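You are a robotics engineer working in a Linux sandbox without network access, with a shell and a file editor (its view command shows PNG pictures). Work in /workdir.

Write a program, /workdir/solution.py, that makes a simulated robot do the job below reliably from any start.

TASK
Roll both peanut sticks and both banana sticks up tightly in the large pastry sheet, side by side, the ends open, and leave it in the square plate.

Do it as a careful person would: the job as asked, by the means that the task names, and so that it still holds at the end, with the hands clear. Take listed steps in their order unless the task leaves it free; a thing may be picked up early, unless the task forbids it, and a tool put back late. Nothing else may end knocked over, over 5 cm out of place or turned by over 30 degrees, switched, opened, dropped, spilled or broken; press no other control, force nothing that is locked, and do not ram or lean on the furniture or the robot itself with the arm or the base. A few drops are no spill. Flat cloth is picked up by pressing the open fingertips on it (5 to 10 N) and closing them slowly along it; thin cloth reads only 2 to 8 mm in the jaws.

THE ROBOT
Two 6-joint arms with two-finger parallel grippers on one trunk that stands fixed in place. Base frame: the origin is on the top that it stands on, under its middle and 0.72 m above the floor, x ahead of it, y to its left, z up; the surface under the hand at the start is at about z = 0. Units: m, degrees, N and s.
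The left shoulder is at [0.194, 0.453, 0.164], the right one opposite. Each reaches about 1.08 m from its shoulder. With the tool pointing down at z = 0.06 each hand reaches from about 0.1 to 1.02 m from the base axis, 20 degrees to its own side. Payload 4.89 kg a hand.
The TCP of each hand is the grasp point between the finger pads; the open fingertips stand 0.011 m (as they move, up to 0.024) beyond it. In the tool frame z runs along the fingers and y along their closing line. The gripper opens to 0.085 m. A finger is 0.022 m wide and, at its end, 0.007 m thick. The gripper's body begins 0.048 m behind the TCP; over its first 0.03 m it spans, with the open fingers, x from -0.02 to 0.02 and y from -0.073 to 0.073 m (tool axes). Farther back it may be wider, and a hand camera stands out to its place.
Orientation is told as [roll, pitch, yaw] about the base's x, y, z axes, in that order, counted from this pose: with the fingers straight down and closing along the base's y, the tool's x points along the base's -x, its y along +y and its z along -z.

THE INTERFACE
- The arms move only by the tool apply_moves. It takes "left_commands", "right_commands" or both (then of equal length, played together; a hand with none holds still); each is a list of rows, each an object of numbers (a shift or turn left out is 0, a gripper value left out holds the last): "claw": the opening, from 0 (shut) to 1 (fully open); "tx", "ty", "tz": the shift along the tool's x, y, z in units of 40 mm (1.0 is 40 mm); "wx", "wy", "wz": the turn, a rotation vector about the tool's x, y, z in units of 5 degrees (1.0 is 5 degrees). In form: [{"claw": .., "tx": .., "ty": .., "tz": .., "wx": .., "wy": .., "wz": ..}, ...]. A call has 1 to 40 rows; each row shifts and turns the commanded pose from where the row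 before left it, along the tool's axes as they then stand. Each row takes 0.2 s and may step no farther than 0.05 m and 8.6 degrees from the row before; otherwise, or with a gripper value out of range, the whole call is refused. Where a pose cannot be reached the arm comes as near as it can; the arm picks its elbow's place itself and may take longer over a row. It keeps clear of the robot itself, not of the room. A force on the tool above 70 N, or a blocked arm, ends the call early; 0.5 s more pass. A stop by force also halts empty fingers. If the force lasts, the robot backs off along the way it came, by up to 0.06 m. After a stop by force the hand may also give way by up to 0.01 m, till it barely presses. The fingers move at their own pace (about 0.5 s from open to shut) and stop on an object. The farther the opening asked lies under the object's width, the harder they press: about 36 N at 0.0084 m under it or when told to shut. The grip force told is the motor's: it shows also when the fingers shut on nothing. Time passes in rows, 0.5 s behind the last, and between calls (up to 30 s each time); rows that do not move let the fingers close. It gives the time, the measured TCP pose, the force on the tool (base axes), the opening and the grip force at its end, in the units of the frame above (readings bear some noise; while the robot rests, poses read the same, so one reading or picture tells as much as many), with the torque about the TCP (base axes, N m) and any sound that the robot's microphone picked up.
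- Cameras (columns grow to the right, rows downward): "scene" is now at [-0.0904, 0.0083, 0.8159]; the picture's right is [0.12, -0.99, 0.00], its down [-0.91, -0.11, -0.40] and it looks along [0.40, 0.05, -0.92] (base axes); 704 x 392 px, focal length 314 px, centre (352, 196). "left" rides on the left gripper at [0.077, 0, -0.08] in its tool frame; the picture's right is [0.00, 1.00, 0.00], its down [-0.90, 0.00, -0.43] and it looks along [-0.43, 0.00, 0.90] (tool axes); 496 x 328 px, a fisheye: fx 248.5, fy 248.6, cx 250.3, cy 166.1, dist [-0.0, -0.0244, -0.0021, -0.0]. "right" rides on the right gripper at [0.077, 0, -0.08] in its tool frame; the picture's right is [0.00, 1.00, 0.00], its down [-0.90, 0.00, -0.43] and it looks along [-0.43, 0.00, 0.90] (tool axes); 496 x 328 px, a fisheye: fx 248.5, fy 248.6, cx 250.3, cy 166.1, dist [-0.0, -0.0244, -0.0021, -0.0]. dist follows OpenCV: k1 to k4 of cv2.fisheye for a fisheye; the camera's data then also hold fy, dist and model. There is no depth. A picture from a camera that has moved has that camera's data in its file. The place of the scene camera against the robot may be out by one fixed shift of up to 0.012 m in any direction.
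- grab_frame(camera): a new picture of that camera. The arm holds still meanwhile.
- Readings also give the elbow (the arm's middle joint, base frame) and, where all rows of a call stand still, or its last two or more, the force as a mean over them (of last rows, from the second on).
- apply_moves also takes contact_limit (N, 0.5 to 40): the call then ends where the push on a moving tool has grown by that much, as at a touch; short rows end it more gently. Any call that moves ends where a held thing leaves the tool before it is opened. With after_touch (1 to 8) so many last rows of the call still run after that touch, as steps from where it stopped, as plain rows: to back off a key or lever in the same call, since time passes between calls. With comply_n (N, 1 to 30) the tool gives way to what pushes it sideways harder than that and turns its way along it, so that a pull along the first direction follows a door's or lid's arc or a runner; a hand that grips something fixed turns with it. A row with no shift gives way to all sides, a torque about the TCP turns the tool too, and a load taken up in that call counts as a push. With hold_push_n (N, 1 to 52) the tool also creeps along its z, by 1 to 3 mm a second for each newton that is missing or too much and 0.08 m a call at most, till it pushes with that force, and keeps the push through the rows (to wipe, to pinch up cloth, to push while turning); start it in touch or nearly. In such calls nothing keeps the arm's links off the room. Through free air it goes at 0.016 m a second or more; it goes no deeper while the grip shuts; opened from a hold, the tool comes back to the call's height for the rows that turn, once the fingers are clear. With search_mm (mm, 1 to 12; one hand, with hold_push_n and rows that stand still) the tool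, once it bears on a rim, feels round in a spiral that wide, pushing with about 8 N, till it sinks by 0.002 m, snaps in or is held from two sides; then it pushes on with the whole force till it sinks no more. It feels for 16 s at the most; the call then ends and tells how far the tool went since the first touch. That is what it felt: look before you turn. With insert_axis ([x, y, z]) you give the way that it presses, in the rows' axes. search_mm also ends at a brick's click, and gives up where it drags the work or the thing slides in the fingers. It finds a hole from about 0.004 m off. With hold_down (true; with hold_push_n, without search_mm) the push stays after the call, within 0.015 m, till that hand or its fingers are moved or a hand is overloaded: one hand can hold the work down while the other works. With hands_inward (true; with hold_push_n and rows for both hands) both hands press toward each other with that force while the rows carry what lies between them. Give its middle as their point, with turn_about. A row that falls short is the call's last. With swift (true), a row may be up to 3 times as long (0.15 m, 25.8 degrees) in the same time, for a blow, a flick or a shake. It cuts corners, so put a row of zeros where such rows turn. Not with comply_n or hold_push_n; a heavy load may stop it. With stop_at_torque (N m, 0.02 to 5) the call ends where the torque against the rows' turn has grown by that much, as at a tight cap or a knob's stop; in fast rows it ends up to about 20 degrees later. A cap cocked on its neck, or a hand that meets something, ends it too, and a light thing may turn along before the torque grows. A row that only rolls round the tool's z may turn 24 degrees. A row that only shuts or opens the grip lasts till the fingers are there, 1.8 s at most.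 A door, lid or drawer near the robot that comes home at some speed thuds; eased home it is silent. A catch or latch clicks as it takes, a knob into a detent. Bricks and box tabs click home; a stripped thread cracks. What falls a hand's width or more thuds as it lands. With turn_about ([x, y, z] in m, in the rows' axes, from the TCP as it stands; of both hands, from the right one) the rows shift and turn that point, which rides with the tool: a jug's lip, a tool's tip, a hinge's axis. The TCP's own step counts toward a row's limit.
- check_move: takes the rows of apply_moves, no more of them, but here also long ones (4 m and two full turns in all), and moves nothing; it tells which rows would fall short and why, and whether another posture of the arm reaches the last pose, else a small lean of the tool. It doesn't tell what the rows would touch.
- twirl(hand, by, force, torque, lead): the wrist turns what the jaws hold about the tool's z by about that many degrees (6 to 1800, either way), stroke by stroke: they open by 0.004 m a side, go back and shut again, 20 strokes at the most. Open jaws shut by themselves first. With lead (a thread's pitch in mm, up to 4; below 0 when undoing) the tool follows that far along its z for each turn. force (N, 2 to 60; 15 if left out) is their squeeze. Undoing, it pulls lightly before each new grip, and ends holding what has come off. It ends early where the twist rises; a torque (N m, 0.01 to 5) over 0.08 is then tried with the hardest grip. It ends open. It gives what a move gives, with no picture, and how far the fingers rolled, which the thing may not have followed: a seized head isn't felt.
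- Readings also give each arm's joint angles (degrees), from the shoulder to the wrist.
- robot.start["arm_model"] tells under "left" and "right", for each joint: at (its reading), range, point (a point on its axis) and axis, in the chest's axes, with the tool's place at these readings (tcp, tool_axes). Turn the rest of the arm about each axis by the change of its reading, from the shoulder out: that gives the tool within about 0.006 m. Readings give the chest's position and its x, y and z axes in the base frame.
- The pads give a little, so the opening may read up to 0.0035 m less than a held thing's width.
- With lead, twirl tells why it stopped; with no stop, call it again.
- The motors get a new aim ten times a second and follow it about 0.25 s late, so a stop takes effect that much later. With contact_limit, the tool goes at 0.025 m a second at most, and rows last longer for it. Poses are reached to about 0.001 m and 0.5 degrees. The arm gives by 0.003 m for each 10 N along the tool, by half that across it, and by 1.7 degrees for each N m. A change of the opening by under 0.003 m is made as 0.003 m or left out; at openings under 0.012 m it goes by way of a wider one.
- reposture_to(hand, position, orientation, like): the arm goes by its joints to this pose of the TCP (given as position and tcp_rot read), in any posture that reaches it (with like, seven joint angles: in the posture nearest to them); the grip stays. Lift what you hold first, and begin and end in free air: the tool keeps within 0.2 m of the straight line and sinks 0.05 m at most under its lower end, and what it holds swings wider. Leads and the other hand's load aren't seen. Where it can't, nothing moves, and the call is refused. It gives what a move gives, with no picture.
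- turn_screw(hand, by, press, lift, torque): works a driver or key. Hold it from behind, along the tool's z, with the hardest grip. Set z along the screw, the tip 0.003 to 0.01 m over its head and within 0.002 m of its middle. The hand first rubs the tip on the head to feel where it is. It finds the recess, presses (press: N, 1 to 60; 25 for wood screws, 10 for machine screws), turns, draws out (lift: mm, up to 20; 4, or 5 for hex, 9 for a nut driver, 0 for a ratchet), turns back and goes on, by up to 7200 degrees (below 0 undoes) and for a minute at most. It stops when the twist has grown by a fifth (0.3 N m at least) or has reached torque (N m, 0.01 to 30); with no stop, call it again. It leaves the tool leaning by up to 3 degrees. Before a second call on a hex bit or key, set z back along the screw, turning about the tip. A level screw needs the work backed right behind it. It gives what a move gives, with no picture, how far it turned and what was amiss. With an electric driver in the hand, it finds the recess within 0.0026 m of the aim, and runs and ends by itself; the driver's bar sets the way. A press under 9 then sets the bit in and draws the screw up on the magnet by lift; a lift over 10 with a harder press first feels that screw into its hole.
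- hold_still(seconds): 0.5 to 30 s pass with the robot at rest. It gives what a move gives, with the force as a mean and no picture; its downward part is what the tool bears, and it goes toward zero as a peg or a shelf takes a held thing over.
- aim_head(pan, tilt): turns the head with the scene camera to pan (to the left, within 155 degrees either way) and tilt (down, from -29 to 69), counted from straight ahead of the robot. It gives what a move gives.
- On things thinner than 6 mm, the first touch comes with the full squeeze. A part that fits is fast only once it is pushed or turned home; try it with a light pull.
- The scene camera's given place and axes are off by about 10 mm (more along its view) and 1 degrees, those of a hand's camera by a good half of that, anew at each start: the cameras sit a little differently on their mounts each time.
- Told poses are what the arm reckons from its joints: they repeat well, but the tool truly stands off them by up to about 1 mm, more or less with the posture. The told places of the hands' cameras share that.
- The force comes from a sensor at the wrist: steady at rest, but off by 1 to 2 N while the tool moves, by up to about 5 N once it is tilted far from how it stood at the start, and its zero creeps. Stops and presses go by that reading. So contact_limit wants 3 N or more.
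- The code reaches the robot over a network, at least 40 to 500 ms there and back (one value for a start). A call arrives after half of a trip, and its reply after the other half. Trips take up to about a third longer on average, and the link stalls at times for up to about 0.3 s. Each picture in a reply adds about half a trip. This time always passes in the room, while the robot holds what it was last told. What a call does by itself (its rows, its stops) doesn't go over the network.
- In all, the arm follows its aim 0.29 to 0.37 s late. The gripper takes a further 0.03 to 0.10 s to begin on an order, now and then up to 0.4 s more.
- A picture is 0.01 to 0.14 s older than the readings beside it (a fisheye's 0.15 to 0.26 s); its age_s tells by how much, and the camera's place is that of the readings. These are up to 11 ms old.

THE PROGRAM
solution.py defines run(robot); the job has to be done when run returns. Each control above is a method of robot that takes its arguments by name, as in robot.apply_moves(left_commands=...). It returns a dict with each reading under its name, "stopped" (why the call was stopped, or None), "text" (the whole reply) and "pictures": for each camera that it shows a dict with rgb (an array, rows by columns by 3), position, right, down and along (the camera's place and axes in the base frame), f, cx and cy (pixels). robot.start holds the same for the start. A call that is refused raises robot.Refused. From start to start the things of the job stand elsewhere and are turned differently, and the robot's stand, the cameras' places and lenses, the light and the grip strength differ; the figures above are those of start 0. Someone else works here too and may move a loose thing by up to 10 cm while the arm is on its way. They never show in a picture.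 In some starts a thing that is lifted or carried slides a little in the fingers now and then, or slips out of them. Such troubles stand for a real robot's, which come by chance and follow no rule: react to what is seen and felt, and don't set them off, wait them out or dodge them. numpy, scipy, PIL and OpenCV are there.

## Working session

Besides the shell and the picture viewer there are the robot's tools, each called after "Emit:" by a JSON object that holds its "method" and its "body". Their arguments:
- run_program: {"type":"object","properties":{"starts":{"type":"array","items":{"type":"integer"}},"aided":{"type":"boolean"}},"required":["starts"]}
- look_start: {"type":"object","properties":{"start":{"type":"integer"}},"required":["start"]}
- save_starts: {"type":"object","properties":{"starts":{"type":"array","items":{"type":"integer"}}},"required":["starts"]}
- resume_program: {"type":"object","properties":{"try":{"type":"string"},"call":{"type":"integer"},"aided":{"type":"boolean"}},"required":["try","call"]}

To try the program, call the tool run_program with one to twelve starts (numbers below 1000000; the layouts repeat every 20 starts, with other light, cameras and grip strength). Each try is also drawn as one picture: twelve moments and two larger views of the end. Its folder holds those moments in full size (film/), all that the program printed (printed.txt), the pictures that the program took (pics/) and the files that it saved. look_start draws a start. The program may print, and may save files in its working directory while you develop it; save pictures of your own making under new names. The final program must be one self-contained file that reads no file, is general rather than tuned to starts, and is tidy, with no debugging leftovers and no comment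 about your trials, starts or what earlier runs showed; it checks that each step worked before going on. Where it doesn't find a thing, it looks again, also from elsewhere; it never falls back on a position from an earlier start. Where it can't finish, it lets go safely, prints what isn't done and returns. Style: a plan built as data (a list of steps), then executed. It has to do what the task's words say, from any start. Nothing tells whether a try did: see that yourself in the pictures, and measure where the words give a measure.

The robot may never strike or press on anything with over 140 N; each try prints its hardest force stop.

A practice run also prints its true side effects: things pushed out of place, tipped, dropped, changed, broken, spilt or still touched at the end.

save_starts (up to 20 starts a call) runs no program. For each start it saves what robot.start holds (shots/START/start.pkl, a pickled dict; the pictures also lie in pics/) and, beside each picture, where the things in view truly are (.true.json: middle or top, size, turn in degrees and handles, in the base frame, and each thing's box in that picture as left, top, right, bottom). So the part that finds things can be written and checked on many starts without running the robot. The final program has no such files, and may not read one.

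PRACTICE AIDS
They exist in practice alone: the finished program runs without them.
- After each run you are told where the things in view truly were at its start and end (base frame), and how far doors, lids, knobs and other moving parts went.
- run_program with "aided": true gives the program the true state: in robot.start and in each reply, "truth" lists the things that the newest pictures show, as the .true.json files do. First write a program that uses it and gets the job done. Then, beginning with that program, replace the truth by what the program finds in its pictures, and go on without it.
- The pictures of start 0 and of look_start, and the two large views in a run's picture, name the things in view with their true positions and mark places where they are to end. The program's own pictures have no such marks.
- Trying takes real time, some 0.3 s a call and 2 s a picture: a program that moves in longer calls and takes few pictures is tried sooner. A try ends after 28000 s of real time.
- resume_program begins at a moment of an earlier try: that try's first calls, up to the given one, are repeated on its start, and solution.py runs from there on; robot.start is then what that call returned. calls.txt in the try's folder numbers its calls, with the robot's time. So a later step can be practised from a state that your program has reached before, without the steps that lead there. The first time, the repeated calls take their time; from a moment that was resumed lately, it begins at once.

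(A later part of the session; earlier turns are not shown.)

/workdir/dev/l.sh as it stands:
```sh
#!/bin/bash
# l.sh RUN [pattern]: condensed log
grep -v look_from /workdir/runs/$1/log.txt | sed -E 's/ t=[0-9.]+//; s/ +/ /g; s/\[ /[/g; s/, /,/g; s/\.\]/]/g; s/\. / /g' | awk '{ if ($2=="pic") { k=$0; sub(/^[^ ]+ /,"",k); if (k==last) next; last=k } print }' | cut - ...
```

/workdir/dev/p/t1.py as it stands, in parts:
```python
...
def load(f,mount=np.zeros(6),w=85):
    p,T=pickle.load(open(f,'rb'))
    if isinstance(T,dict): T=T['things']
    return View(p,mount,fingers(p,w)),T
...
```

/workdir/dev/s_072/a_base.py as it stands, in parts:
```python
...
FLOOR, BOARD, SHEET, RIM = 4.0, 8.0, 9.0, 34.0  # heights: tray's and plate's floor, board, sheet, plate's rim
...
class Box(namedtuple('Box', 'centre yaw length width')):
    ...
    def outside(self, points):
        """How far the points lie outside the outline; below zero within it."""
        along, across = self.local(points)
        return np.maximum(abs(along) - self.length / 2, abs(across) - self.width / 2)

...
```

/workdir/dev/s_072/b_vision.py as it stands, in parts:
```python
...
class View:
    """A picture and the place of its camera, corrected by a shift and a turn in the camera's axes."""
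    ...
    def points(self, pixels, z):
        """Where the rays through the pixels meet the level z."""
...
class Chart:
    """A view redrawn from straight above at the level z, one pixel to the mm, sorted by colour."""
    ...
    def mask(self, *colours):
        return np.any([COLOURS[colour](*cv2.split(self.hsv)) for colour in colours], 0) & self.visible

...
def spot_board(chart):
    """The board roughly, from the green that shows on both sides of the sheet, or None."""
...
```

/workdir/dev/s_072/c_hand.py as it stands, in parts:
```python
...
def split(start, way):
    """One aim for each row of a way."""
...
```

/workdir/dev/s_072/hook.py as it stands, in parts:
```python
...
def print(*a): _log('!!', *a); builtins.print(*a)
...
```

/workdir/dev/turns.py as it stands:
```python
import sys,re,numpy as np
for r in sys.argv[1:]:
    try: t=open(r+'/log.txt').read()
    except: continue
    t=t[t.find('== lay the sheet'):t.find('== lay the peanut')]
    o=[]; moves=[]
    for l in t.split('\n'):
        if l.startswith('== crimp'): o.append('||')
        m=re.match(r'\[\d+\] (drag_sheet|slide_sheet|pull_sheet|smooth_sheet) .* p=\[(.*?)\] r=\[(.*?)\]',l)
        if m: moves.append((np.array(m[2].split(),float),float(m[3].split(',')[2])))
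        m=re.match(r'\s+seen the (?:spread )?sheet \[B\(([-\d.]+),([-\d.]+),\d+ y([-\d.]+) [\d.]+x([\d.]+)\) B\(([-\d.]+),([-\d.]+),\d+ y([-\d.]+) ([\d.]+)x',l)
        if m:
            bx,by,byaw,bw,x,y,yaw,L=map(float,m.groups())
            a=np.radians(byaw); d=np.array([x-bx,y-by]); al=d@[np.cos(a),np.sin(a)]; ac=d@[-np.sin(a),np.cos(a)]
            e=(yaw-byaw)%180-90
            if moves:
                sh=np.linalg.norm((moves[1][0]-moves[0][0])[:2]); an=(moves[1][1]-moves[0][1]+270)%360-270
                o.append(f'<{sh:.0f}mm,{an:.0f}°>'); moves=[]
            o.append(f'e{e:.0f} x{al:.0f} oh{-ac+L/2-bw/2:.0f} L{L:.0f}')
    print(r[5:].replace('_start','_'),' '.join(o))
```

```bash
cd /workdir; cat dev/s/c_hand.py; cat dev/s/hook.py
```

```text
# ------------------------------------------------------------------------------------------ motion

# A pose of the TCP and an opening, to be reached in at least so many rows of at most so many mm.
Aim = namedtuple('Aim', 'position axes opening rows pace', defaults=(OPEN, 1, 40.0))


def pointing(yaw, lean=0.0):
    """The tool's axes with the fingers down; a lean tips the hand's body along the yaw."""
    return turn(UP, yaw) @ turn([0, 1, 0], lean) @ POINTING_DOWN


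def finger_reach(opening):
    """How far the fingertips, which swing on links, stand beyond the TCP."""
    return np.sqrt(57.1 ** 2 - (opening / 2 - 5) ** 2) - 32.5


def tips_at(point, axes, opening, **timing):
    """The aim that puts the middle between the fingertips at the point."""
    return Aim(point - axes[:, 2] * finger_reach(opening), axes, opening, **timing)


def corners_at(point, yaw, lean, opening, **timing):
    """The aim that puts the lowest corners of the leaning fingers on both sides of the point."""
    axes = pointing(yaw, lean)
    return tips_at(point + 3 * heading(yaw) + 11 * axes[:, 0], axes, opening, **timing)


class Section:
    """An upright plane in which the jaws open. Places in it are a distance along its yaw and a height."""

    def __init__(self, origin, yaw):
        self.origin, self.yaw = raised(origin, 0), yaw

    def distance(self, point):
        return (point - self.origin) @ heading(self.yaw)

    def at(self, distance, z, opening, tilt=0.0, finger=0, **timing):
        """The aim with the fingertips there; finger -1 or 1 puts the near or the far one there instead.

        A tilt tips the hand's body toward larger distances.
        """
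        tipped = turn(heading(self.yaw + 90), tilt)
        point = self.origin + distance * heading(self.yaw) + z * UP
        point -= finger * opening / 2 * tipped @ heading(self.yaw)
        return tips_at(point, tipped @ pointing(nearest(self.yaw + 90, -30)), opening, **timing)


def split(start, way):
    """One aim for each row of a way."""
    steps = []
    for aim in way:
        shift = aim.position - start.position
        swing = Rotation.from_matrix(start.axes.T @ aim.axes).as_rotvec(degrees=True)
        most = 23 if np.allclose([*shift, *swing[:2]], 0, atol=1e-7) else 8.4
        count = int(np.ceil(max(aim.rows, np.linalg.norm(shift) / aim.pace, np.linalg.norm(swing) / most) - 1e-6))
        for part in np.arange(1, count + 1) / count:
            axes = start.axes @ Rotation.from_rotvec(swing * part, degrees=True).as_matrix()
            steps.append(Aim(start.position + shift * part, axes, aim.opening))
        start = aim
    return steps


class Hand:
    """One arm, its gripper and its camera."""

    def __init__(self, robot, side):
        self.robot, self.side = robot, side
        self.mount = np.zeros(6)
        self.reply = robot.start
        self.aim = self.measured(OPEN)

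    @property
    def width(self):
        return self.reply[f'{self.side}_width'] * 1000

    @property
    def grip(self):
        return self.reply[f'{self.side}_finger_force']

    @property
    def yaw(self):
        return nearest(bearing(self.aim.axes[:, 1]) - 90, -50, 360)

    def holds(self):
        return self.grip > 0.7 and self.width > 0.4

    def measured(self, opening):
        axes = Rotation.from_euler('xyz', self.reply[f'{self.side}_tcp_rot'], degrees=True).as_matrix()
        return Aim(np.array(self.reply[f'{self.side}_position']) * 1000, axes @ POINTING_DOWN, opening)

    def commands(self, steps):
        rows = []
        for last, step in zip([self.aim, *steps], steps):
            shift = last.axes.T @ (step.position - last.position) / 40
            swing = Rotation.from_matrix(last.axes.T @ step.axes).as_rotvec(degrees=True) / 5
            values = np.round([*shift, *swing, np.clip(step.opening / OPEN, 0, 1)], 7).tolist()
            rows.append(dict(zip(('tx', 'ty', 'tz', 'wx', 'wy', 'wz', 'claw'), values)))
        return {f'{self.side}_commands': rows}

    def reaches(self, *way):
        steps = split(self.aim, way)
        steps = steps[::-int(np.ceil(len(steps) / 40))][::-1]
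        return 'every row is in reach' in self.robot.check_move(**self.commands(steps))['text']

    def move(self, *way, **options):
        """Follow a way. False if it ended early at a touch."""
        steps = split(self.aim, way)
        for _ in range(12):
            batch, steps = steps[:40], steps[40:]
            self.reply = self.robot.apply_moves(**self.commands(batch), **options)
            stop, short = self.reply['stopped'], 'short by' in self.reply['text']
            row = re.search(r'row (\d+)', stop or '')
            done = min(int(row[1]), len(batch)) if row else len(batch)
            self.settle(batch[done - 1], bool(stop) or short or 'hold_push_n' in options)
            if short:
                raise Failed('a pose was out of reach')
            if stop and 'left the tool' in stop:
                steps = split(self.aim, batch[done:] + steps)
            elif stop and 'contact_limit' in options:
                return False
            elif stop:
                raise Failed(stop)
            if not steps:
                return True
        raise Failed('the arm keeps stopping')

    def set_jaws(self, *openings):
        """Move the jaws alone: only while the hand stands still do they stop exactly."""
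        self.move(*(self.aim._replace(opening=opening, rows=2) for opening in openings))

    def settle(self, aim, interrupted):
        """Keep track of the commanded pose, from which the next rows count."""
        measured = self.measured(aim.opening)
        free = np.linalg.norm(self.reply[f'{self.side}_contact_force']) < 2.5
        astray = (np.linalg.norm(measured.position - aim.position) > 0.9
                  or Rotation.from_matrix(measured.axes.T @ aim.axes).magnitude() > np.radians(0.9))
        self.aim = measured if interrupted or free and astray else aim

    def route(self, aim):
        """A way through free air to the aim, which turns the wrist the way round that its range allows."""
        here = self.aim._replace(opening=aim.opening, rows=1, pace=40.0)
        way = [here._replace(position=raised(here.position, 85))] if here.position[2] < 75 else []
        swing = nearest(bearing(aim.axes[:, 1]) - 90, -50, 360) - self.yaw
        if abs(swing) > 100:
            way += [(way or [here])[0]._replace(axes=turn(UP, swing * part) @ here.axes) for part in (0.5, 1)]
        return [*way, aim]

    def look(self):
        """A picture from the hand's camera, without the parts that the fingers hide."""
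        position, axes = self.aim[:2]
        reach, half = finger_reach(self.width), self.width / 2
        profile = ((0, reach), (9, reach), (-2, reach - 36), (24, reach - 36), (20, -50), (-18, -50))
        fingers = [position + np.array([(x, side * (half + y), z) for x in (-12, 12) for y, z in profile]) @ axes.T
                   for side in (-1, 1)]
        return View(self.robot.grab_frame(camera=self.side)['pictures'][self.side], self.mount, fingers)

    def look_from(self, aim):
        """Go there, come to rest and look."""
        self.move(*self.route(aim), aim._replace(rows=2))
        return self.look()

    def look_at(self, point, distance, yaw):
        """Look down on a point, leaning the hand where the arm needs the room; None if out of reach."""
        for lean in (0, 20, 28, 36, 44):
            axes = pointing(yaw, lean)
            aim = Aim(point - axes @ [12, 0, distance], axes)
            if self.reaches(*self.route(aim)):
                return self.look_from(aim)
        return None


# ======== development hooks
import builtins, pickle, sys, traceback, time
_LOG = open('log.txt', 'w')
np.set_printoptions(suppress=True, precision=1, linewidth=200)
def _log(*a): builtins.print(*a, file=_LOG, flush=True)
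def print(*a): _log('!!', *a); builtins.print(*a)
def _who(): 
    f = sys._getframe(2); o = []
    while f and f.f_code.co_name not in ('carry_out', 'run') and len(o) < 9:
        if not f.f_code.co_name.startswith(('_', '<')): o.append(f.f_code.co_name)
        f = f.f_back
    return o[0] + ('<' + o[-1] if len(o) > 1 else '') if o else ''
def _fmt(v):
    if isinstance(v, Box): return f'B({v.centre[0]:.1f},{v.centre[1]:.1f},{v.centre[2]:.0f} y{v.yaw:.1f} {v.length:.1f}x{v.width:.1f})'
    if isinstance(v, (list, tuple)): return '[' + ' '.join(map(_fmt, v)) + ']'
    if isinstance(v, np.ndarray): return str(v) if v.size < 9 else f'<{len(v)}>'
    if isinstance(v, (float, np.floating)): return f'{v:.2f}'
    return str(v)
class _Spy:
    def __init__(s, r): s._r = r; s.n = 0; s.start = r.start; s.Refused = r.Refused; s.truth = None
    def __getattr__(s, name):
        f = getattr(s._r, name)
        def call(**k):
            L = f(**k); s.n += 1
            if name == 'apply_moves':
                h = 'left' if 'left_commands' in k else 'right'
                extra = {a: b for a, b in k.items() if 'commands' not in a}
                _log(f"[{s.n}] {sys._getframe(3 if sys._getframe(2).f_code.co_name in ('set_jaws', 'shut_on_sheet') else 2).f_code.co_name} {h[0]}{len(k[h+'_commands'])} t={L['time_s']} p={np.array(L[h+'_position'])*1000} r={L[h+'_tcp_rot']} F={L[h+'_contact_force']} w={L[h+'_width']*1000:.1f} g={L[h+'_finger_force']}", (L['stopped'] or '')[:110], *[l[:200] for l in L['text'].split('\n') if 'short by' in l or 'sound' in l])
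            elif name == 'check_move':
                if 'every row is in reach' not in L['text']: _log(f'[{s.n}] check<{sys._getframe(2).f_code.co_name}', L['text'][:130].replace('\n', ' '))
            elif name == 'grab_frame':
                s.truth = L.get('truth')
                T = s.truth.get('things') if isinstance(s.truth, dict) else s.truth
                o = []
                for t in T or []:
                    if t['name'].endswith('stick'): o.append(f"{t['name'][0]}{np.array(t['centre'])*1000}y{t['yaw']:.0f}" + (f"/{t['tilt']}" if t['tilt'] > 4 else ''))
                    if t['name'].endswith('sheet'): o.append(str(np.round(np.array(t['own_corners']) * 1000).astype(int).tolist()).replace(' ', ''))
                _log(f'[{s.n}] pic', *o)
            return L
        return call
_look = Hand.look
def _look2(self):
    v = _look(self); name = f"v{self.robot.n:03d}_{_job.step}"
    cv2.imwrite(name + '.png', v.picture['rgb'][:, :, ::-1]); pickle.dump((v.picture, self.mount, v.hidden, self.robot.truth), open(name + '.pkl', 'wb'))
    return v
Hand.look = _look2
_search = Job.search
def _search2(self, what, *a):
    r = _search(self, what, *a); _log('    seen', what, _fmt(r)); return r
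Job.search = _search2
_carry = carry_out
def carry_out(job, step):
    global _job
    _job = job; job.step = step.action.__name__
    _log('==', step.title, 'call', job.robot.n)
    pickle.dump({k: (tuple(v) if isinstance(v, Box) else v) for k, v in dict(vars(job), mount=job.hand.mount).items() if k not in ('robot', 'hand')}, open(f'state{job.robot.n:03d}.pkl', 'wb'))
    r = _carry(job, step)
    if job.step == 'survey': _log('    mount', job.hand.mount, _fmt(job.board), _fmt(job.plate))
    if job.step == 'find_filling': _log('    places', job.stick_places)
    if job.step == 'choose_landing': _log('    landing', _fmt(job.landing))
    return r
_run = run
def run(robot):
    try:
        _run(_Spy(robot))
        h = _job.hand
        if _job.roll is not None and _job.step == 'inspect' and _job.in_plate(_job.roll):
            _job.step = 'endview'; az = nearest(_job.roll.yaw, 123); d = heading(az)
            aim = Aim(raised(_job.roll.centre + d * 90, 90), turn(np.cross(UP, d), 20) @ pointing(az + 180))
            if h.reaches(aim): h.look_from(aim)
    except Exception:
        _log(traceback.format_exc()); raise
```

```bash
cd /workdir; dev/l.sh 072_start708 170 | head -40; ls runs/072_start708; python3 dev/turns.py runs/072_* 2>&1 | head -120
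```

```text
== bring the arms into position call 0
[2] take_position r23 p=[-172.8 -257 339.9] r=[0.1,0.1,-19.8] F=[0.3,1.1,-0.4] w=85.1 g=0.0 
[3] take_position l16 p=[379.4 248.9 260.1] r=[0.1,-0.1,0.0] F=[0.3,0.9,0.1] w=85.1 g=0.1 
== find the board and the plate call 3
[6] pic
 seen the board B(241.4,64.5,8 y-3.8 193.3x190.7)
!! Could not find the board and the plate: the views of the board do not agree.
[19] let_go l4 p=[245.3 119.6 200.3] r=[-0.1,-0.2,-3.8] F=[-0.1,-0.1,-0.3] w=85.1 g=0.1 
 seen the board B(241.5,64.8,8 y-3.8 193.3x190.5)
!! Could not find the board and the plate: the views of the board do not agree.
[35] let_go l4 p=[245.5 119.6 214.6] r=[-0.1,-0.2,-3.7] F=[0.2,-0.1,0.5] w=85.1 g=0.0 
 seen the board B(241.2,64.5,8 y-3.7 193.1x190.6)
!! Could not find the board and the plate: the views of the board do not agree.
[51] let_go l4 p=[245.2 119.2 229.6] r=[-0.2,-0.1,-3.8] F=[0.2,0.1,0.5] w=85.1 g=0.0 
 mount [0 0 0 0 0 0] B(242.6,43.3,8 y-3.7 206.9x204.6) B(475.5,-172.6,4 y1.0 268.3x268.3)
!! Not done: find the board and the plate; find the sticks; lay the sheet across the board; crimp a lip into the hanging end; turn the sheet round; lay the peanut sticks 
calls.txt
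film
film.png
log.txt
pics
printed.txt
solution.py
state000.pkl
state003.pkl
v006_survey.pkl
v006_survey.png
v009_survey.pkl
v009_survey.png
v012_survey.pkl
v012_survey.png
v015_survey.pkl
v015_survey.png
v018_survey.pkl
v018_survey.png
v022_survey.pkl
v022_survey.png
v025_survey.pkl
v025_survey.png
v028_survey.pkl
v028_survey.png
v031_survey.pkl
v031_survey.png
v034_survey.pkl
v034_survey.png
v038_survey.pkl
v038_survey.png
v041_survey.pkl
v041_survey.png
v044_survey.pkl
v044_survey.png
v047_survey.pkl
v047_survey.png
v050_survey.pkl
v050_survey.png
072_700 e90 x-0 oh4 L206 <1mm,-264°> e-2 x-1 oh1 L203 <11mm,0°> e-2 x-1 oh2 L204 <10mm,0°> e-2 x-1 oh5 L206 <8mm,0°> e-3 x-0 oh8 L198 || e-2 x-0 oh2 L191 e-2 x-0 oh2 L192 <11mm,0°> e-3 x0 oh2 L190 <1mm,-184°> e15 x4 oh5 L190 <4mm,-18°> e0 x0 oh2 L187 <10mm,0°> e0 x1 oh4 L187 <7mm,0°> e1 x0 oh6 L187 <6mm,0°> e0 x1 oh8 L187
072_701 e-90 x1 oh4 L206 <1mm,-264°> e2 x1 oh4 L205 <8mm,0°> e2 x1 oh6 L206 <5mm,-0°> e2 x1 oh9 L202 <4mm,0°> e2 x1 oh10 L200 || e2 x1 oh10 L200 e2 x1 oh3 L193 e2 x1 oh4 L194 <8mm,0°> e2 x2 oh7 L190 <1mm,-188°> e31 x4 oh-2 L186 <1mm,-37°> e-0 x1 oh4 L192 <7mm,0°> e-1 x2 oh9 L191
072_702 e-90 x0 oh3 L206 <1mm,-264°> e-9 x-4 oh3 L207 <4mm,11°> e0 x-1 oh3 L206 <8mm,0°> e0 x-0 oh9 L197 <5mm,-0°> e0 x-0 oh10 L198 || e2 x1 oh-12 L178 e2 x1 oh-12 L177 <0mm,-188°> e9 x2 oh4 L186 <1mm,-10°> e-0 x-0 oh2 L184 <10mm,0°> e-0 x0 oh8 L182 <6mm,0°> e0 x1 oh3 L183 <8mm,0°> e0 x1 oh9 L183
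072_703 e90 x-0 oh3 L206 <1mm,-264°> e1 x-0 oh2 L203 <10mm,0°> e1 x-0 oh9 L197 || e2 x-1 oh1 L189 e2 x-1 oh1 L190 <1mm,-188°> e3 x0 oh3 L191 <8mm,0°> e4 x0 oh5 L190 <7mm,0°> e3 x1 oh9 L189
072_704 e-90 x0 oh4 L206 <0mm,-264°> e2 x0 oh2 L204 <10mm,-0°> e2 x0 oh4 L207 <8mm,0°> e2 x1 oh7 L199 <5mm,0°> e2 x0 oh8 L199 || e3 x1 oh5 L196 <7mm,0°> e3 x1 oh7 L196 <5mm,0°> e3 x1 oh8 L196 <3mm,0°> e3 x1 oh9 L196 e3 x1 oh7 L194 <5mm,0°> e3 x1 oh9 L193 <3mm,0°> e3 x2 oh10 L194 e3 x1 oh10 L194
072_705 e90 x0 oh3 L204 <0mm,-264°> e1 x-1 oh1 L202 <11mm,0°> e1 x-2 oh3 L204 <9mm,-0°> e2 x-2 oh7 L197 <3mm,-0°> e2 x-2 oh9 L196 || e3 x-2 oh1 L188 e2 x-2 oh1 L188 <0mm,-188°> e9 x1 oh3 L188 <1mm,-11°> e-0 x0 oh3 L188 <9mm,-0°> e1 x-1 oh9 L187
072_706 e90 x0 oh4 L206 <1mm,-264°> e3 x1 oh1 L202 <11mm,0°> e3 x2 oh7 L197 <5mm,0°> e3 x1 oh11 L197 || e4 x1 oh3 L189 e4 x2 oh3 L188 <0mm,-190°> e9 x5 oh3 L190 <3mm,-10°> e-0 x1 oh3 L190 <9mm,0°> e0 x1 oh8 L189 <4mm,-0°> e0 x1 oh9 L189
072_707 e-90 x0 oh4 L207 <1mm,-264°> e-1 x-1 oh2 L202 <10mm,0°> e-1 x-1 oh3 L204 <9mm,0°> e-1 x-1 oh6 L205 <6mm,-0°> e-0 x-2 oh7 L198 <5mm,0°> e-1 x-1 oh11 L198 || e-0 x-0 oh2 L189 e-1 x-1 oh2 L189 <0mm,-186°> e7 x2 oh3 L191 <2mm,-7°> e1 x1 oh2 L190 <10mm,-0°> e0 x2 oh7 L190 <4mm,0°> e0 x2 oh9 L190
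072_708 
072_711 e90 x-0 oh3 L206 <1mm,-264°> e-11 x-5 oh3 L204 <6mm,13°> e-2 x-1 oh1 L202 <11mm,0°> e-2 x-1 oh4 L196 <8mm,0°> e-3 x0 oh9 L196 || e-2 x1 oh1 L189 e-2 x1 oh1 L189 <0mm,-184°> e7 x6 oh2 L189 <4mm,-8°> e2 x3 oh1 L187 <12mm,0°> e2 x3 oh4 L187 <7mm,-0°> e2 x3 oh5 L186 <6mm,0°> e2 x3 oh8 L186
072_712 e-90 x1 oh4 L209 <1mm,-264°> e2 x2 oh3 L205 <9mm,0°> e3 x1 oh5 L207 <7mm,0°> e3 x3 oh9 L199 || e3 x2 oh4 L194 e3 x3 oh4 L194 <0mm,-189°> e7 x1 oh5 L194 <1mm,-8°> e2 x0 oh4 L194 <8mm,0°> e2 x1 oh10 L193
072_714 e-90 x1 oh1 L201 <1mm,-264°> e-0 x-0 oh2 L201 <9mm,0°> e0 x-0 oh4 L200 <8mm,0°> e-1 x0 oh11 L197 || e-0 x0 oh1 L188 e-0 x0 oh1 L188 <0mm,-186°> e4 x1 oh2 L189 <0mm,-5°> e1 x0 oh1 L189 <11mm,0°> e1 x-0 oh8 L188 <3mm,0°> e1 x1 oh10 L188
```

```bash
cd /workdir; cat dev/side.py; python3 dev/side.py /tmp/m.png 3 0 496 0 328 1.0 runs/072_start708/v006*.png runs/072_start708/v009*.png runs/072_start708/v012*.png runs/072_start708/v015*.png runs/072_start708/v018*.png
```

```text
import sys, cv2, numpy as np, os
# side.py out cols x0 x1 y0 y1 scale files (pictures are turned upright)
out, cols = sys.argv[1], int(sys.argv[2]); x0,x1,y0,y1=map(int,sys.argv[3:7]); sc=float(sys.argv[7])
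ims=[]
for f in sys.argv[8:]:
    im=cv2.imread(f)
    if im is None: continue
    im=im[::-1,::-1][y0:y1,x0:x1]
    im=cv2.resize(im,None,fx=sc,fy=sc,interpolation=cv2.INTER_CUBIC)
    cv2.putText(im,os.path.basename(f)[:-4],(4,16),0,0.55,(0,255,255),2)
    ims.append(im)
while len(ims)%cols: ims.append(ims[0]*0)
cv2.imwrite(out,np.vstack([np.hstack(ims[i:i+cols]) for i in range(0,len(ims),cols)]))
```

View /tmp/m.png

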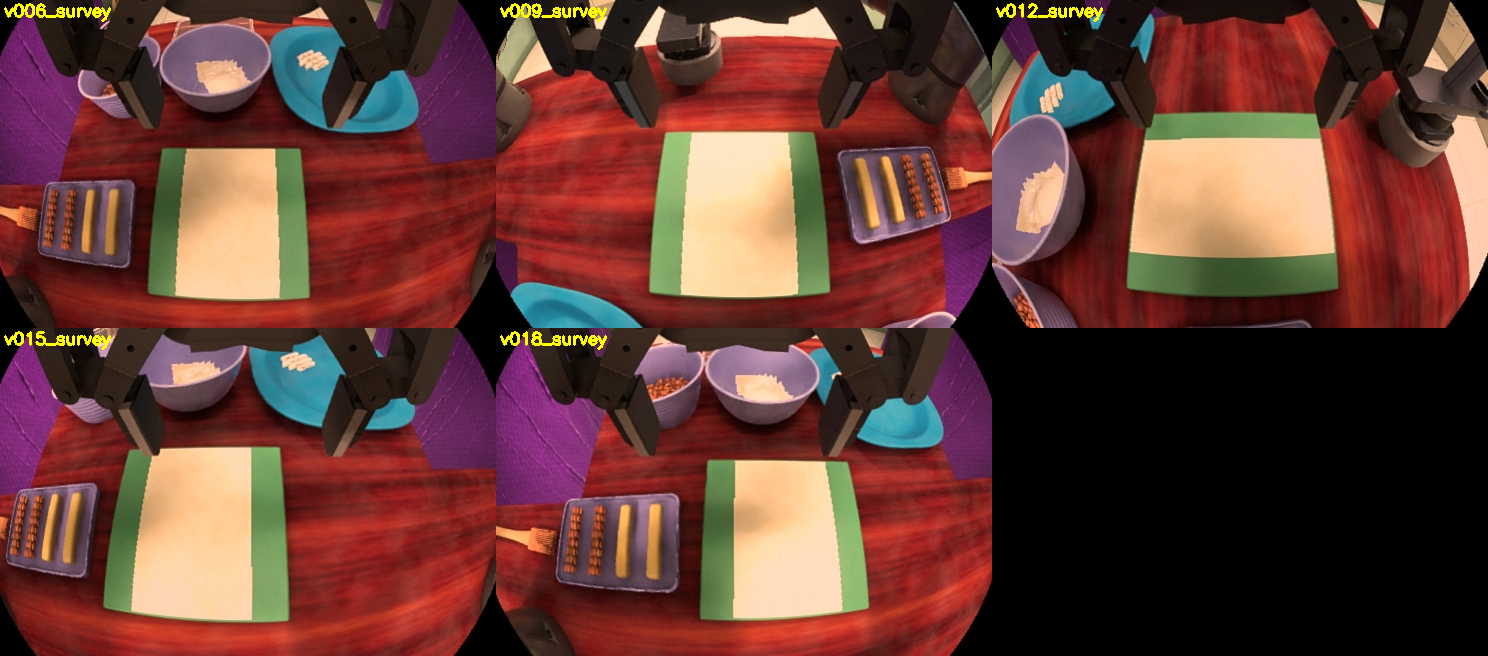

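```bash
cd /workdir; cat > dev/wb.py <<'E'
import glob, pickle, sys, os
for p in 'a_base b_vision c_hand d_job'.split(): exec(open(f'/workdir/dev/s/{p}.py').read())
np.set_printoptions(suppress=True, precision=2, linewidth=200)
seen=set()
for d in sorted(glob.glob('/workdir/runs/*'))[::-1]:
    s=d.split('start')[-1]
    fs=sorted(glob.glob(d+'/v*_survey.pkl'))
    if s in seen or not fs: continue
    seen.add(s)
    t=pickle.load(open(fs[0],'rb')); pic=t[0]
    v=View(pic,np.zeros(6),t[2] if len(t)>3 else ())
    c=v.points(np.array([250.,220.]),8)
    ch=Chart(v,c,BOARD,260); b=spot_board(ch)
    if b is None: print(s,'no board'); continue
    rgb=cv2.cvtColor(ch.hsv,cv2.COLOR_HSV2RGB)
    ins=(b.outside(ch.places)<-10)&ch.visible
    g=ins&ch.mask('board'); sh=ins&~cv2.dilate(np.uint8(ch.mask('board')),np.ones((11,11))).astype(bool)
    un=sh&(rgb.max(2)<0.96)
    S=np.median(rgb[sh],0); U=np.median(rgb[un],0) if un.sum()>50 else S*np.nan; G=np.median(rgb[g],0)
    hs=np.median(ch.hsv[sh],0)
    print(os.path.basename(d),'sheet',S,'hsv',hs,'p95 s %.2f'%np.percentile(ch.hsv[sh][:,1],95),'uncl %.2f'%(un.sum()/sh.sum()),U/U[1],'green',G,G/G[1], 'ok %.2f'%ch.mask('sheet')[sh].mean())
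E
python3 dev/wb.py
```

```text
072_start714 sheet [0.88 0.88 0.78] hsv [56.    0.11  0.88] p95 s 0.16 uncl 1.00 [1.01 1.   0.89] green [0.34 0.62 0.46] [0.56 1.   0.74] ok 1.00
072_start712 sheet [0.95 0.96 0.88] hsv [68.92  0.09  0.96] p95 s 0.20 uncl 0.66 [0.99 1.   0.89] green [0.45 0.78 0.54] [0.57 1.   0.69] ok 1.00
072_start711 sheet [0.93 0.9  0.88] hsv [26.59  0.05  0.93] p95 s 0.20 uncl 1.00 [1.03 1.   0.98] green [0.44 0.76 0.54] [0.58 1.   0.72] ok 1.00
072_start708 sheet [1.   0.77 0.55] hsv [30.14  0.45  1.  ] p95 s 0.48 uncl 0.38 [1.32 1.   0.7 ] green [0.36 0.51 0.29] [0.72 1.   0.57] ok 0.01
072_start707 sheet [0.97 0.96 0.84] hsv [52.19  0.14  0.97] p95 s 0.24 uncl 0.30 [1.03 1.   0.8 ] green [0.42 0.71 0.47] [0.59 1.   0.66] ok 1.00
072_start706 sheet [1.   1.   0.98] hsv [60.14  0.02  1.  ] p95 s 0.21 uncl 0.04 [1.02 1.   0.81] green [0.52 0.87 0.61] [0.61 1.   0.7 ] ok 1.00
072_start705 sheet [1. 1. 1.] hsv [69.5  0.   1. ] p95 s 0.14 uncl 0.10 [0.99 1.   0.85] green [0.44 0.8  0.59] [0.55 1.   0.74] ok 1.00
072_start704 sheet [0.97 0.99 0.98] hsv [120.23   0.02   0.99] p95 s 0.21 uncl 0.16 [1.01 1.   0.82] green [0.49 0.81 0.55] [0.6  1.   0.68] ok 1.00
072_start703 sheet [0.93 0.92 0.92] hsv [51.68  0.02  0.93] p95 s 0.17 uncl 1.00 [1.01 1.   1.  ] green [0.5  0.81 0.58] [0.61 1.   0.72] ok 1.00
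702 no board
072_start701 sheet [0.98 0.96 0.84] hsv [48.75  0.15  0.98] p95 s 0.29 uncl 0.37 [1.05 1.   0.76] green [0.43 0.72 0.46] [0.6  1.   0.65] ok 1.00
072_start700 sheet [0.97 0.98 0.91] hsv [63.12  0.07  0.98] p95 s 0.15 uncl 0.00 [1.01 1.   0.84] green [0.44 0.75 0.52] [0.58 1.   0.7 ] ok 1.00
067_start617 sheet [1.   1.   0.94] hsv [59.14  0.05  1.  ] p95 s 0.16 uncl 0.16 [1.01 1.   0.85] green [0.44 0.78 0.57] [0.56 1.   0.73] ok 1.00
067_start612 sheet [0.88 0.9  0.9 ] hsv [162.6    0.03   0.9 ] p95 s 0.15 uncl 1.00 [0.98 1.   1.  ] green [0.48 0.79 0.57] [0.61 1.   0.72] ok 1.00
067_start606 sheet [0.9  0.91 0.89] hsv [71.86  0.03  0.91] p95 s 0.15 uncl 1.00 [1.   1.   0.98] green [0.44 0.75 0.52] [0.59 1.   0.7 ] ok 1.00
067_start514 sheet [0.86 0.82 0.71] hsv [44.28  0.18  0.86] p95 s 0.21 uncl 1.00 [1.05 1.   0.86] green [0.32 0.57 0.4 ] [0.57 1.   0.71] ok 1.00
067_start511 sheet [1.   1.   0.89] hsv [56.52  0.11  1.  ] p95 s 0.21 uncl 0.30 [1.03 1.   0.83] green [0.4  0.71 0.5 ] [0.57 1.   0.7 ] ok 1.00
067_start500 sheet [0.99 0.98 0.89] hsv [55.34  0.11  0.99] p95 s 0.19 uncl 0.28 [1.01 1.   0.84] green [0.41 0.71 0.5 ] [0.57 1.   0.7 ] ok 1.00
066_start619 sheet [0.92 0.91 0.9 ] hsv [35.95  0.03  0.92] p95 s 0.07 uncl 1.00 [1.01 1.   0.98] green [0.48 0.83 0.64] [0.59 1.   0.78] ok 1.00
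066_start618 sheet [0.99 0.99 0.94] hsv [61.27  0.05  1.  ] p95 s 0.14 uncl 0.19 [1.01 1.   0.88] green [0.45 0.79 0.6 ] [0.57 1.   0.76] ok 1.00
066_start616 sheet [0.91 0.92 0.88] hsv [71.1   0.05  0.92] p95 s 0.19 uncl 1.00 [0.99 1.   0.96] green [0.45 0.74 0.51] [0.6  1.   0.69] ok 1.00
066_start615 sheet [0.96 0.96 0.86] hsv [58.09  0.11  0.96] p95 s 0.20 uncl 0.40 [1.01 1.   0.86] green [0.42 0.71 0.5 ] [0.58 1.   0.7 ] ok 1.00
066_start602 sheet [1. 1. 1.] hsv [99.16  0.    1.  ] p95 s 0.04 uncl 0.00 [nan nan nan] green [0.64 0.97 0.67] [0.66 1.   0.69] ok 1.00
066_start503 sheet [1.   1.   0.92] hsv [59.97  0.08  1.  ] p95 s 0.26 uncl 0.00 [nan nan nan] green [0.52 0.85 0.55] [0.61 1.   0.65] ok 1.00
053_start513 sheet [0.87 0.82 0.69] hsv [44.54  0.21  0.87] p95 s 0.24 uncl 1.00 [1.06 1.   0.84] green [0.33 0.56 0.39] [0.58 1.   0.69] ok 1.00
053_start510 sheet [0.96 0.95 0.87] hsv [48.29  0.1   0.96] p95 s 0.16 uncl 0.47 [1.02 1.   0.88] green [0.38 0.67 0.5 ] [0.56 1.   0.75] ok 1.00
053_start509 sheet [1.   1.   0.98] hsv [60.72  0.01  1.  ] p95 s 0.11 uncl 0.00 [nan nan nan] green [0.47 0.8  0.58] [0.58 1.   0.73] ok 1.00
053_start508 sheet [1.   1.   0.96] hsv [60.    0.04  1.  ] p95 s 0.25 uncl 0.10 [1.06 1.   0.79] green [0.49 0.8  0.55] [0.62 1.   0.69] ok 1.00
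053_start507 sheet [0.94 0.9  0.76] hsv [47.62  0.19  0.94] p95 s 0.23 uncl 0.74 [1.04 1.   0.83] green [0.35 0.62 0.42] [0.57 1.   0.68] ok 1.00
053_start505 sheet [1. 1. 1.] hsv [146.15   0.     1.  ] p95 s 0.06 uncl 0.00 [nan nan nan] green [0.55 0.97 0.72] [0.57 1.   0.74] ok 1.00
053_start504 sheet [0.87 0.88 0.81] hsv [70.91  0.08  0.88] p95 s 0.14 uncl 1.00 [0.98 1.   0.92] green [0.34 0.61 0.45] [0.55 1.   0.73] ok 1.00
053_start501 sheet [0.99 0.99 0.88] hsv [53.45  0.12  1.  ] p95 s 0.22 uncl 0.34 [1.04 1.   0.83] green [0.42 0.71 0.51] [0.59 1.   0.71] ok 1.00
052_start435 sheet [0.95 0.92 0.79] hsv [45.01  0.17  0.95] p95 s 0.24 uncl 0.61 [1.05 1.   0.84] green [0.4  0.65 0.46] [0.62 1.   0.71] ok 1.00
052_start419 sheet [0.93 0.93 0.9 ] hsv [71.22  0.04  0.94] p95 s 0.13 uncl 1.00 [0.99 1.   0.97] green [0.45 0.76 0.55] [0.59 1.   0.72] ok 1.00
052_start417 sheet [1.   1.   0.99] hsv [76.69  0.    1.  ] p95 s 0.20 uncl 0.01 [1.01 1.   0.8 ] green [0.55 0.92 0.63] [0.6  1.   0.69] ok 1.00
052_start416 sheet [1. 1. 1.] hsv [170.68   0.     1.  ] p95 s 0.10 uncl 0.04 [0.99 1.   0.88] green [0.52 0.89 0.68] [0.58 1.   0.76] ok 1.00
052_start402 sheet [1.   1.   0.97] hsv [65.89  0.02  1.  ] p95 s 0.12 uncl 0.00 [nan nan nan] green [0.5  0.84 0.58] [0.6  1.   0.69] ok 1.00
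052_start312 sheet [0.87 0.91 0.91] hsv [176.26   0.05   0.91] p95 s 0.11 uncl 1.00 [0.97 1.   1.  ] green [0.43 0.77 0.56] [0.56 1.   0.73] ok 1.00
052_start306 sheet [0.88 0.85 0.82] hsv [34.22  0.06  0.88] p95 s 0.15 uncl 1.00 [1.03 1.   0.96] green [0.47 0.75 0.49] [0.63 1.   0.66] ok 1.00
052_start15 sheet [0.92 0.91 0.79] hsv [55.06  0.15  0.92] p95 s 0.19 uncl 0.94 [1.01 1.   0.86] green [0.36 0.64 0.45] [0.55 1.   0.7 ] ok 1.00
050_start422 sheet [1. 1. 1.] hsv [174.22   0.     1.  ] p95 s 0.01 uncl 0.00 [nan nan nan] green [0.69 0.99 0.83] [0.69 1.   0.84] ok 1.00
050_start408 sheet [0.82 0.81 0.69] hsv [60.28  0.15  0.82] p95 s 0.19 uncl 1.00 [1.01 1.   0.85] green [0.3  0.54 0.38] [0.55 1.   0.71] ok 1.00
046_start4 sheet [0.91 0.91 0.78] hsv [56.25  0.14  0.91] p95 s 0.19 uncl 1.00 [1.01 1.   0.86] green [0.35 0.62 0.43] [0.56 1.   0.7 ] ok 1.00
046_start310 sheet [0.9  0.91 0.83] hsv [66.22  0.09  0.91] p95 s 0.18 uncl 1.00 [0.99 1.   0.91] green [0.37 0.67 0.48] [0.55 1.   0.71] ok 1.00
046_start309 sheet [0.88 0.86 0.75] hsv [49.6   0.16  0.88] p95 s 0.26 uncl 1.00 [1.02 1.   0.87] green [0.41 0.68 0.45] [0.6  1.   0.66] ok 1.00
046_start305 sheet [0.95 0.97 0.95] hsv [106.21   0.02   0.97] p95 s 0.15 uncl 0.33 [0.98 1.   0.88] green [0.45 0.8  0.59] [0.56 1.   0.74] ok 1.00
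046_start301 sheet [0.9  0.91 0.9 ] hsv [125.09   0.02   0.91] p95 s 0.20 uncl 1.00 [0.99 1.   0.99] green [0.46 0.78 0.55] [0.59 1.   0.7 ] ok 1.00
044_start215 sheet [0.98 0.99 0.91] hsv [67.73  0.09  0.99] p95 s 0.17 uncl 0.26 [1.   1.   0.85] green [0.46 0.8  0.58] [0.58 1.   0.72] ok 1.00
044_start214 sheet [0.99 1.   0.92] hsv [65.51  0.08  1.  ] p95 s 0.15 uncl 0.20 [0.96 1.   0.86] green [0.38 0.73 0.53] [0.52 1.   0.73] ok 1.00
044_start213 sheet [0.98 0.99 0.94] hsv [73.82  0.05  0.99] p95 s 0.11 uncl 0.37 [0.97 1.   0.91] green [0.41 0.75 0.58] [0.55 1.   0.78] ok 1.00
044_start207 sheet [1.   0.97 0.82] hsv [51.31  0.18  1.  ] p95 s 0.23 uncl 0.10 [1.06 1.   0.82] green [0.38 0.65 0.45] [0.58 1.   0.69] ok 1.00
044_start204 sheet [1.   1.   0.98] hsv [61.17  0.02  1.  ] p95 s 0.13 uncl 0.00 [nan nan nan] green [0.44 0.77 0.55] [0.57 1.   0.72] ok 1.00
044_start200 sheet [1.   1.   0.99] hsv [61.41  0.01  1.  ] p95 s 0.14 uncl 0.00 [nan nan nan] green [0.44 0.78 0.56] [0.57 1.   0.72] ok 1.00
044_start128 sheet [1.   0.99 0.91] hsv [51.61  0.09  1.  ] p95 s 0.22 uncl 0.20 [1.05 1.   0.83] green [0.44 0.74 0.53] [0.59 1.   0.71] ok 1.00
044_start111 sheet [1.   1.   0.98] hsv [60.02  0.02  1.  ] p95 s 0.22 uncl 0.10 [1.01 1.   0.79] green [0.51 0.87 0.59] [0.59 1.   0.68] ok 1.00
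042_start3 sheet [0.88 0.86 0.85] hsv [35.    0.03  0.88] p95 s 0.12 uncl 1.00 [1.02 1.   0.99] green [0.41 0.72 0.52] [0.57 1.   0.72] ok 1.00
042_start2 sheet [1. 1. 1.] hsv [80.96  0.    1.  ] p95 s 0.10 uncl 0.00 [nan nan nan] green [0.5  0.89 0.65] [0.56 1.   0.73] ok 1.00
```

```bash
cd /workdir; dev/l.sh 072_start704 150 | sed -n '9,75p' | grep -v "^\[.*pic$"
```

```text
 places {'banana': array([186 ,224.7,4 ]),'peanut': array([186.7,306.2,4 ])}
== lay the sheet across the board call 21
 seen the sheet [B(199.0,58.1,8 y-0.5 202.0x198.7) B(199.2,58.2,8 y179.7 206.0x121.4) False]
[25] drag_sheet l15 p=[199.2 57.9 29.7] r=[-0.1,0.0,-90.1] F=[0.2,1.5,4.9] w=50.4 g=0.3 
[26] drag_sheet l15 p=[199.6 57.9 29.7] r=[0.0,-0.2,5.6] F=[-0.2,0.8,6.5] w=50.8 g=0.4 
[27] drag_sheet l3 p=[198.4 58.3 67.6] r=[0.1,0.1,6.3] F=[0.0,0.1,-0.7] w=50.4 g=0.1 
 seen the sheet [B(199.2,57.9,8 y-0.5 202.0x198.7) B(199.4,58.1,8 y91.2 204.0x121.1) False]
[31] drag_sheet l15 p=[201.3 -1.5 29.7] r=[0.0,-0.1,-88.6] F=[0.7,0.9,4.8] w=50.4 g=0.3 
[32] drag_sheet l6 p=[201.4 -11.1 30 ] r=[-0.1,0.3,-88.7] F=[-1.6,8.8,21.8] w=47.6 g=3.0 
[33] drag_sheet l2 p=[200.5 -12.1 68.1] r=[0.0,-0.4,-88.7] F=[0.0,-0.1,0.3] w=49.7 g=0.0 
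 seen the sheet [B(199.0,57.6,8 y-0.5 202.0x198.7) B(199.0,57.4,8 y271.3 207.0x121.4) False]
[37] drag_sheet l15 p=[200 -2.1 29.7] r=[-0.1,0.4,-88.7] F=[-0.2,0.4,4.0] w=50.4 g=0.0 
[38] drag_sheet l6 p=[199.8 -10.2 29.5] r=[-0.1,0.2,-88.6] F=[0.2,1.0,2.7] w=50.4 g=0.4 
[39] drag_sheet l3 p=[200.3 -10.4 68.3] r=[0.0,0.1,-89.1] F=[0.2,-0.1,-0.1] w=50.1 g=0.0 
 seen the sheet [B(199.3,58.1,8 y-0.6 202.0x198.7) B(200.0,51.1,8 y91.7 198.8x121.2) False]
[43] drag_sheet l15 p=[202.3 -9 29.7] r=[0.1,-0.1,-88.0] F=[0.1,-0.2,2.0] w=50.4 g=0.3 
[44] drag_sheet l6 p=[202.3 -14.1 29.5] r=[0.1,0.0,-88.0] F=[0.2,4.4,5.7] w=50.4 g=0.1 
[45] drag_sheet l3 p=[201.7 -14.9 68.4] r=[0.1,-0.1,-88.5] F=[0.5,0.1,0.1] w=50.1 g=0.1 
 seen the sheet [B(199.4,57.9,8 y-0.5 202.0x198.7) B(199.8,49.6,8 y91.8 199.0x121.2) False]
== crimp a lip into the hanging end call 48
[49] scoop l7 p=[203.1 -52.8 34.2] r=[20.0,0.2,1.7] F=[1.4,-0.8,0.4] w=22.0 g=0.0 
[50] scoop l14 p=[203.3 -51.5 35.2] r=[35.0,0.3,1.6] F=[1.9,-1.2,0.3] w=0.0 g=20.3 
!! Could not crimp a lip into the hanging end: the jaws did not get the sheet.
[51] let_go l7 p=[203 -51.8 110.3] r=[34.9,0.3,1.6] F=[1.3,-0.9,-0.4] w=8.1 g=0.1 
 seen the sheet [B(199.2,57.5,8 y-0.5 202.0x198.7) B(200.1,51.0,8 y272.2 195.5x120.9) False]
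[55] drag_sheet l15 p=[202.5 -9.4 29.6] r=[-0.1,-0.1,-88.0] F=[-1.0,0.5,3.0] w=50.1 g=0.2 
[56] drag_sheet l6 p=[202.9 -16.6 29.5] r=[-0.1,0.0,-88.0] F=[0.0,4.7,7.5] w=50.4 g=0.8 
[57] drag_sheet l3 p=[202.9 -16.6 68.3] r=[0.0,-0.2,-88.0] F=[0.2,-0.3,-0.5] w=50.1 g=0.0 
 seen the sheet [B(199.3,58.1,8 y-0.6 202.0x198.7) B(200.0,49.5,8 y272.4 195.5x122.0) False]
[61] drag_sheet l15 p=[202 -10.9 29.6] r=[-0.2,-0.2,-87.6] F=[-0.4,1.3,4.7] w=50.4 g=0.3 
[62] drag_sheet l6 p=[202.5 -15.5 29.6] r=[-0.2,0.0,-87.6] F=[-0.9,4.8,6.9] w=50.4 g=1.0 
[63] drag_sheet l3 p=[202.1 -16.7 68.6] r=[0.2,-0.3,-87.6] F=[-0.4,-0.4,0.0] w=50.1 g=0.0 
 seen the sheet [B(199.1,57.6,8 y-0.5 202.0x198.7) B(200.3,47.7,8 y272.2 195.7x121.6) False]
[67] drag_sheet l15 p=[202.5 -12.5 29.6] r=[-0.1,0.4,-87.9] F=[-0.1,-0.6,2.1] w=50.1 g=0.1 
[68] drag_sheet l6 p=[202.8 -15.7 29.7] r=[-0.1,0.4,-87.9] F=[0.1,0.2,2.4] w=50.8 g=0.6 
[69] drag_sheet l3 p=[202.5 -16.6 68.1] r=[0.2,-0.4,-87.8] F=[-0.1,0.1,0.1] w=50.1 g=0.1 
 seen the sheet [B(199.3,58.1,8 y-0.6 202.0x198.7) B(200.5,47.1,8 y272.0 195.5x121.3) False]
[73] scoop l7 p=[202.7 -54.1 34.2] r=[19.8,0.2,2.2] F=[0.8,-0.6,0.4] w=22.0 g=0.0 
[74] scoop l14 p=[203.9 -52.2 36 ] r=[35.2,0.3,1.7] F=[1.7,-0.9,0.2] w=0.0 g=20.8 
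!! Could not crimp a lip into the hanging end: the jaws did not get the sheet.
[75] let_go l7 p=[204.5 -52.3 109.9] r=[35.1,0.3,1.7] F=[1.9,-1.4,-0.2] w=8.1 g=0.1 
 seen the sheet [B(199.1,57.8,8 y-0.5 202.0x198.7) B(200.1,47.9,8 y272.1 193.6x121.0) True]
[79] drag_sheet l15 p=[202.9 -12.4 29.6] r=[0.0,0.2,-87.8] F=[-0.1,0.7,3.1] w=50.8 g=0.6 
[80] drag_sheet l6 p=[203.1 -17.1 30.2] r=[-0.1,0.3,-87.8] F=[-0.8,1.1,3.7] w=47.2 g=1.6 
[81] drag_sheet l2 p=[202.5 -17.5 67.8] r=[0.0,-0.3,-87.8] F=[0.0,0.0,0.0] w=49.7 g=0.1 
 seen the sheet [B(199.5,58.1,8 y-0.5 202.0x198.7) B(200.5,46.6,8 y272.5 193.4x121.1) True]
[85] drag_sheet l15 p=[203.4 -13.5 29.9] r=[-0.1,0.1,-87.8] F=[-0.5,1.4,6.2] w=50.4 g=0.1 
[86] drag_sheet l6 p=[203.3 -16.7 29.5] r=[-0.1,0.2,-87.8] F=[-2.3,5.5,19.0] w=50.8 g=0.9 
[87] drag_sheet l3 p=[203.8 -16.8 69 ] r=[0.3,-0.2,-87.4] F=[0.0,-0.2,-0.3] w=50.4 g=0.0 
 seen the sheet [B(199.3,58.0,8 y-0.6 202.0x198.7) B(200.7,45.7,8 y272.4 194.0x122.1) True]
[91] scoop l7 p=[203.8 -54.2 33.9] r=[20.1,0.3,2.4] F=[0.8,-0.9,0.4] w=22.4 g=0.0 
[92] scoop l14 p=[205.3 -53.6 35.9] r=[34.8,-0.1,2.3] F=[1.6,-1.2,0.3] w=0.0 g=21.5 
!! Could not crimp a lip into the hanging end: the jaws did not get the sheet.
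[93] let_go l7 p=[205.2 -53.5 109.7] r=[34.7,-0.1,2.3] F=[1.7,-0.9,-0.1] w=8.1 g=0.1 
 seen the sheet [B(199.2,58.1,8 y-0.4 202.0x198.7) B(200.6,45.3,8 y272.5 193.7x121.2) True]
[97] scoop l7 p=[205.1 -54.5 34.4] r=[20.0,0.0,2.6] F=[1.1,-0.5,0.3] w=22.4 g=0.0 
[98] scoop l14 p=[205.3 -53.8 35.7] r=[34.9,0.0,2.6] F=[1.8,-1.1,0.3] w=0.0 g=19.9 
!! Could not crimp a lip into the hanging end: the jaws did not get the sheet.
[99] let_go l7 p=[204.8 -53.7 109.4] r=[34.8,-0.1,2.6] F=[1.8,-0.9,0.1] w=8.1 g=0.0 
!! Not done: crimp a lip into the hanging end; turn the sheet round; lay the peanut sticks on the sheet; lay the banana sticks on them; press the stic
```

Emit:
{"method": "save_starts", "body": {"starts": [800,801,802,803,804,805,806,807,808,809,810,811,812,813,814,815,816,817,818,819]}}

```text
shots/800: start.pkl, pics/000_scene.true.json, pics/000_right.true.json, pics/000_left.true.json
shots/801: start.pkl, pics/000_scene.true.json, pics/000_right.true.json, pics/000_left.true.json
shots/802: start.pkl, pics/000_scene.true.json, pics/000_right.true.json, pics/000_left.true.json
shots/803: start.pkl, pics/000_scene.true.json, pics/000_right.true.json, pics/000_left.true.json
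shots/804: start.pkl, pics/000_scene.true.json, pics/000_right.true.json, pics/000_left.true.json
shots/805: start.pkl, pics/000_scene.true.json, pics/000_right.true.json, pics/000_left.true.json
shots/806: start.pkl, pics/000_scene.true.json, pics/000_right.true.json, pics/000_left.true.json
shots/807: start.pkl, pics/000_scene.true.json, pics/000_right.true.json, pics/000_left.true.json
shots/808: start.pkl, pics/000_scene.true.json, pics/000_right.true.json, pics/000_left.true.json
shots/809: start.pkl, pics/000_scene.true.json, pics/000_right.true.json, pics/000_left.true.json
shots/810: start.pkl, pics/000_scene.true.json, pics/000_right.true.json, pics/000_left.true.json
shots/811: start.pkl, pics/000_scene.true.json, pics/000_right.true.json, pics/000_left.true.json
shots/812: start.pkl, pics/000_scene.true.json, pics/000_right.true.json, pics/000_left.true.json
shots/813: start.pkl, pics/000_scene.true.json, pics/000_right.true.json, pics/000_left.true.json
shots/814: start.pkl, pics/000_scene.true.json, pics/000_right.true.json, pics/000_left.true.json
shots/815: start.pkl, pics/000_scene.true.json, pics/000_right.true.json, pics/000_left.true.json
shots/816: start.pkl, pics/000_scene.true.json, pics/000_right.true.json, pics/000_left.true.json
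shots/817: start.pkl, pics/000_scene.true.json, pics/000_right.true.json, pics/000_left.true.json
shots/818: start.pkl, pics/000_scene.true.json, pics/000_right.true.json, pics/000_left.true.json
shots/819: start.pkl, pics/000_scene.true.json, pics/000_right.true.json, pics/000_left.true.json
```

```bash
cd /workdir; ls runs/072_start704/v*.png | tr '\n' ' '; python3 dev/side.py /tmp/m.png 3 60 440 60 328 1.35 runs/072_start704/v0{24,30,36,42,48,54,72,78,96}*.png
```

```text
runs/072_start704/v006_survey.png runs/072_start704/v009_survey.png runs/072_start704/v012_survey.png runs/072_start704/v015_survey.png runs/072_start704/v018_survey.png runs/072_start704/v021_find_filling.png runs/072_start704/v024_lay_sheet.png runs/072_start704/v030_lay_sheet.png runs/072_start704/v036_lay_sheet.png runs/072_start704/v042_lay_sheet.png runs/072_start704/v048_lay_sheet.png runs/072_start704/v054_crimp_lip.png runs/072_start704/v060_crimp_lip.png runs/072_start704/v066_crimp_lip.png runs/072_start704/v072_crimp_lip.png runs/072_start704/v078_crimp_lip.png runs/072_start704/v084_crimp_lip.png runs/072_start704/v090_crimp_lip.png runs/072_start704/v096_crimp_lip.png 
```

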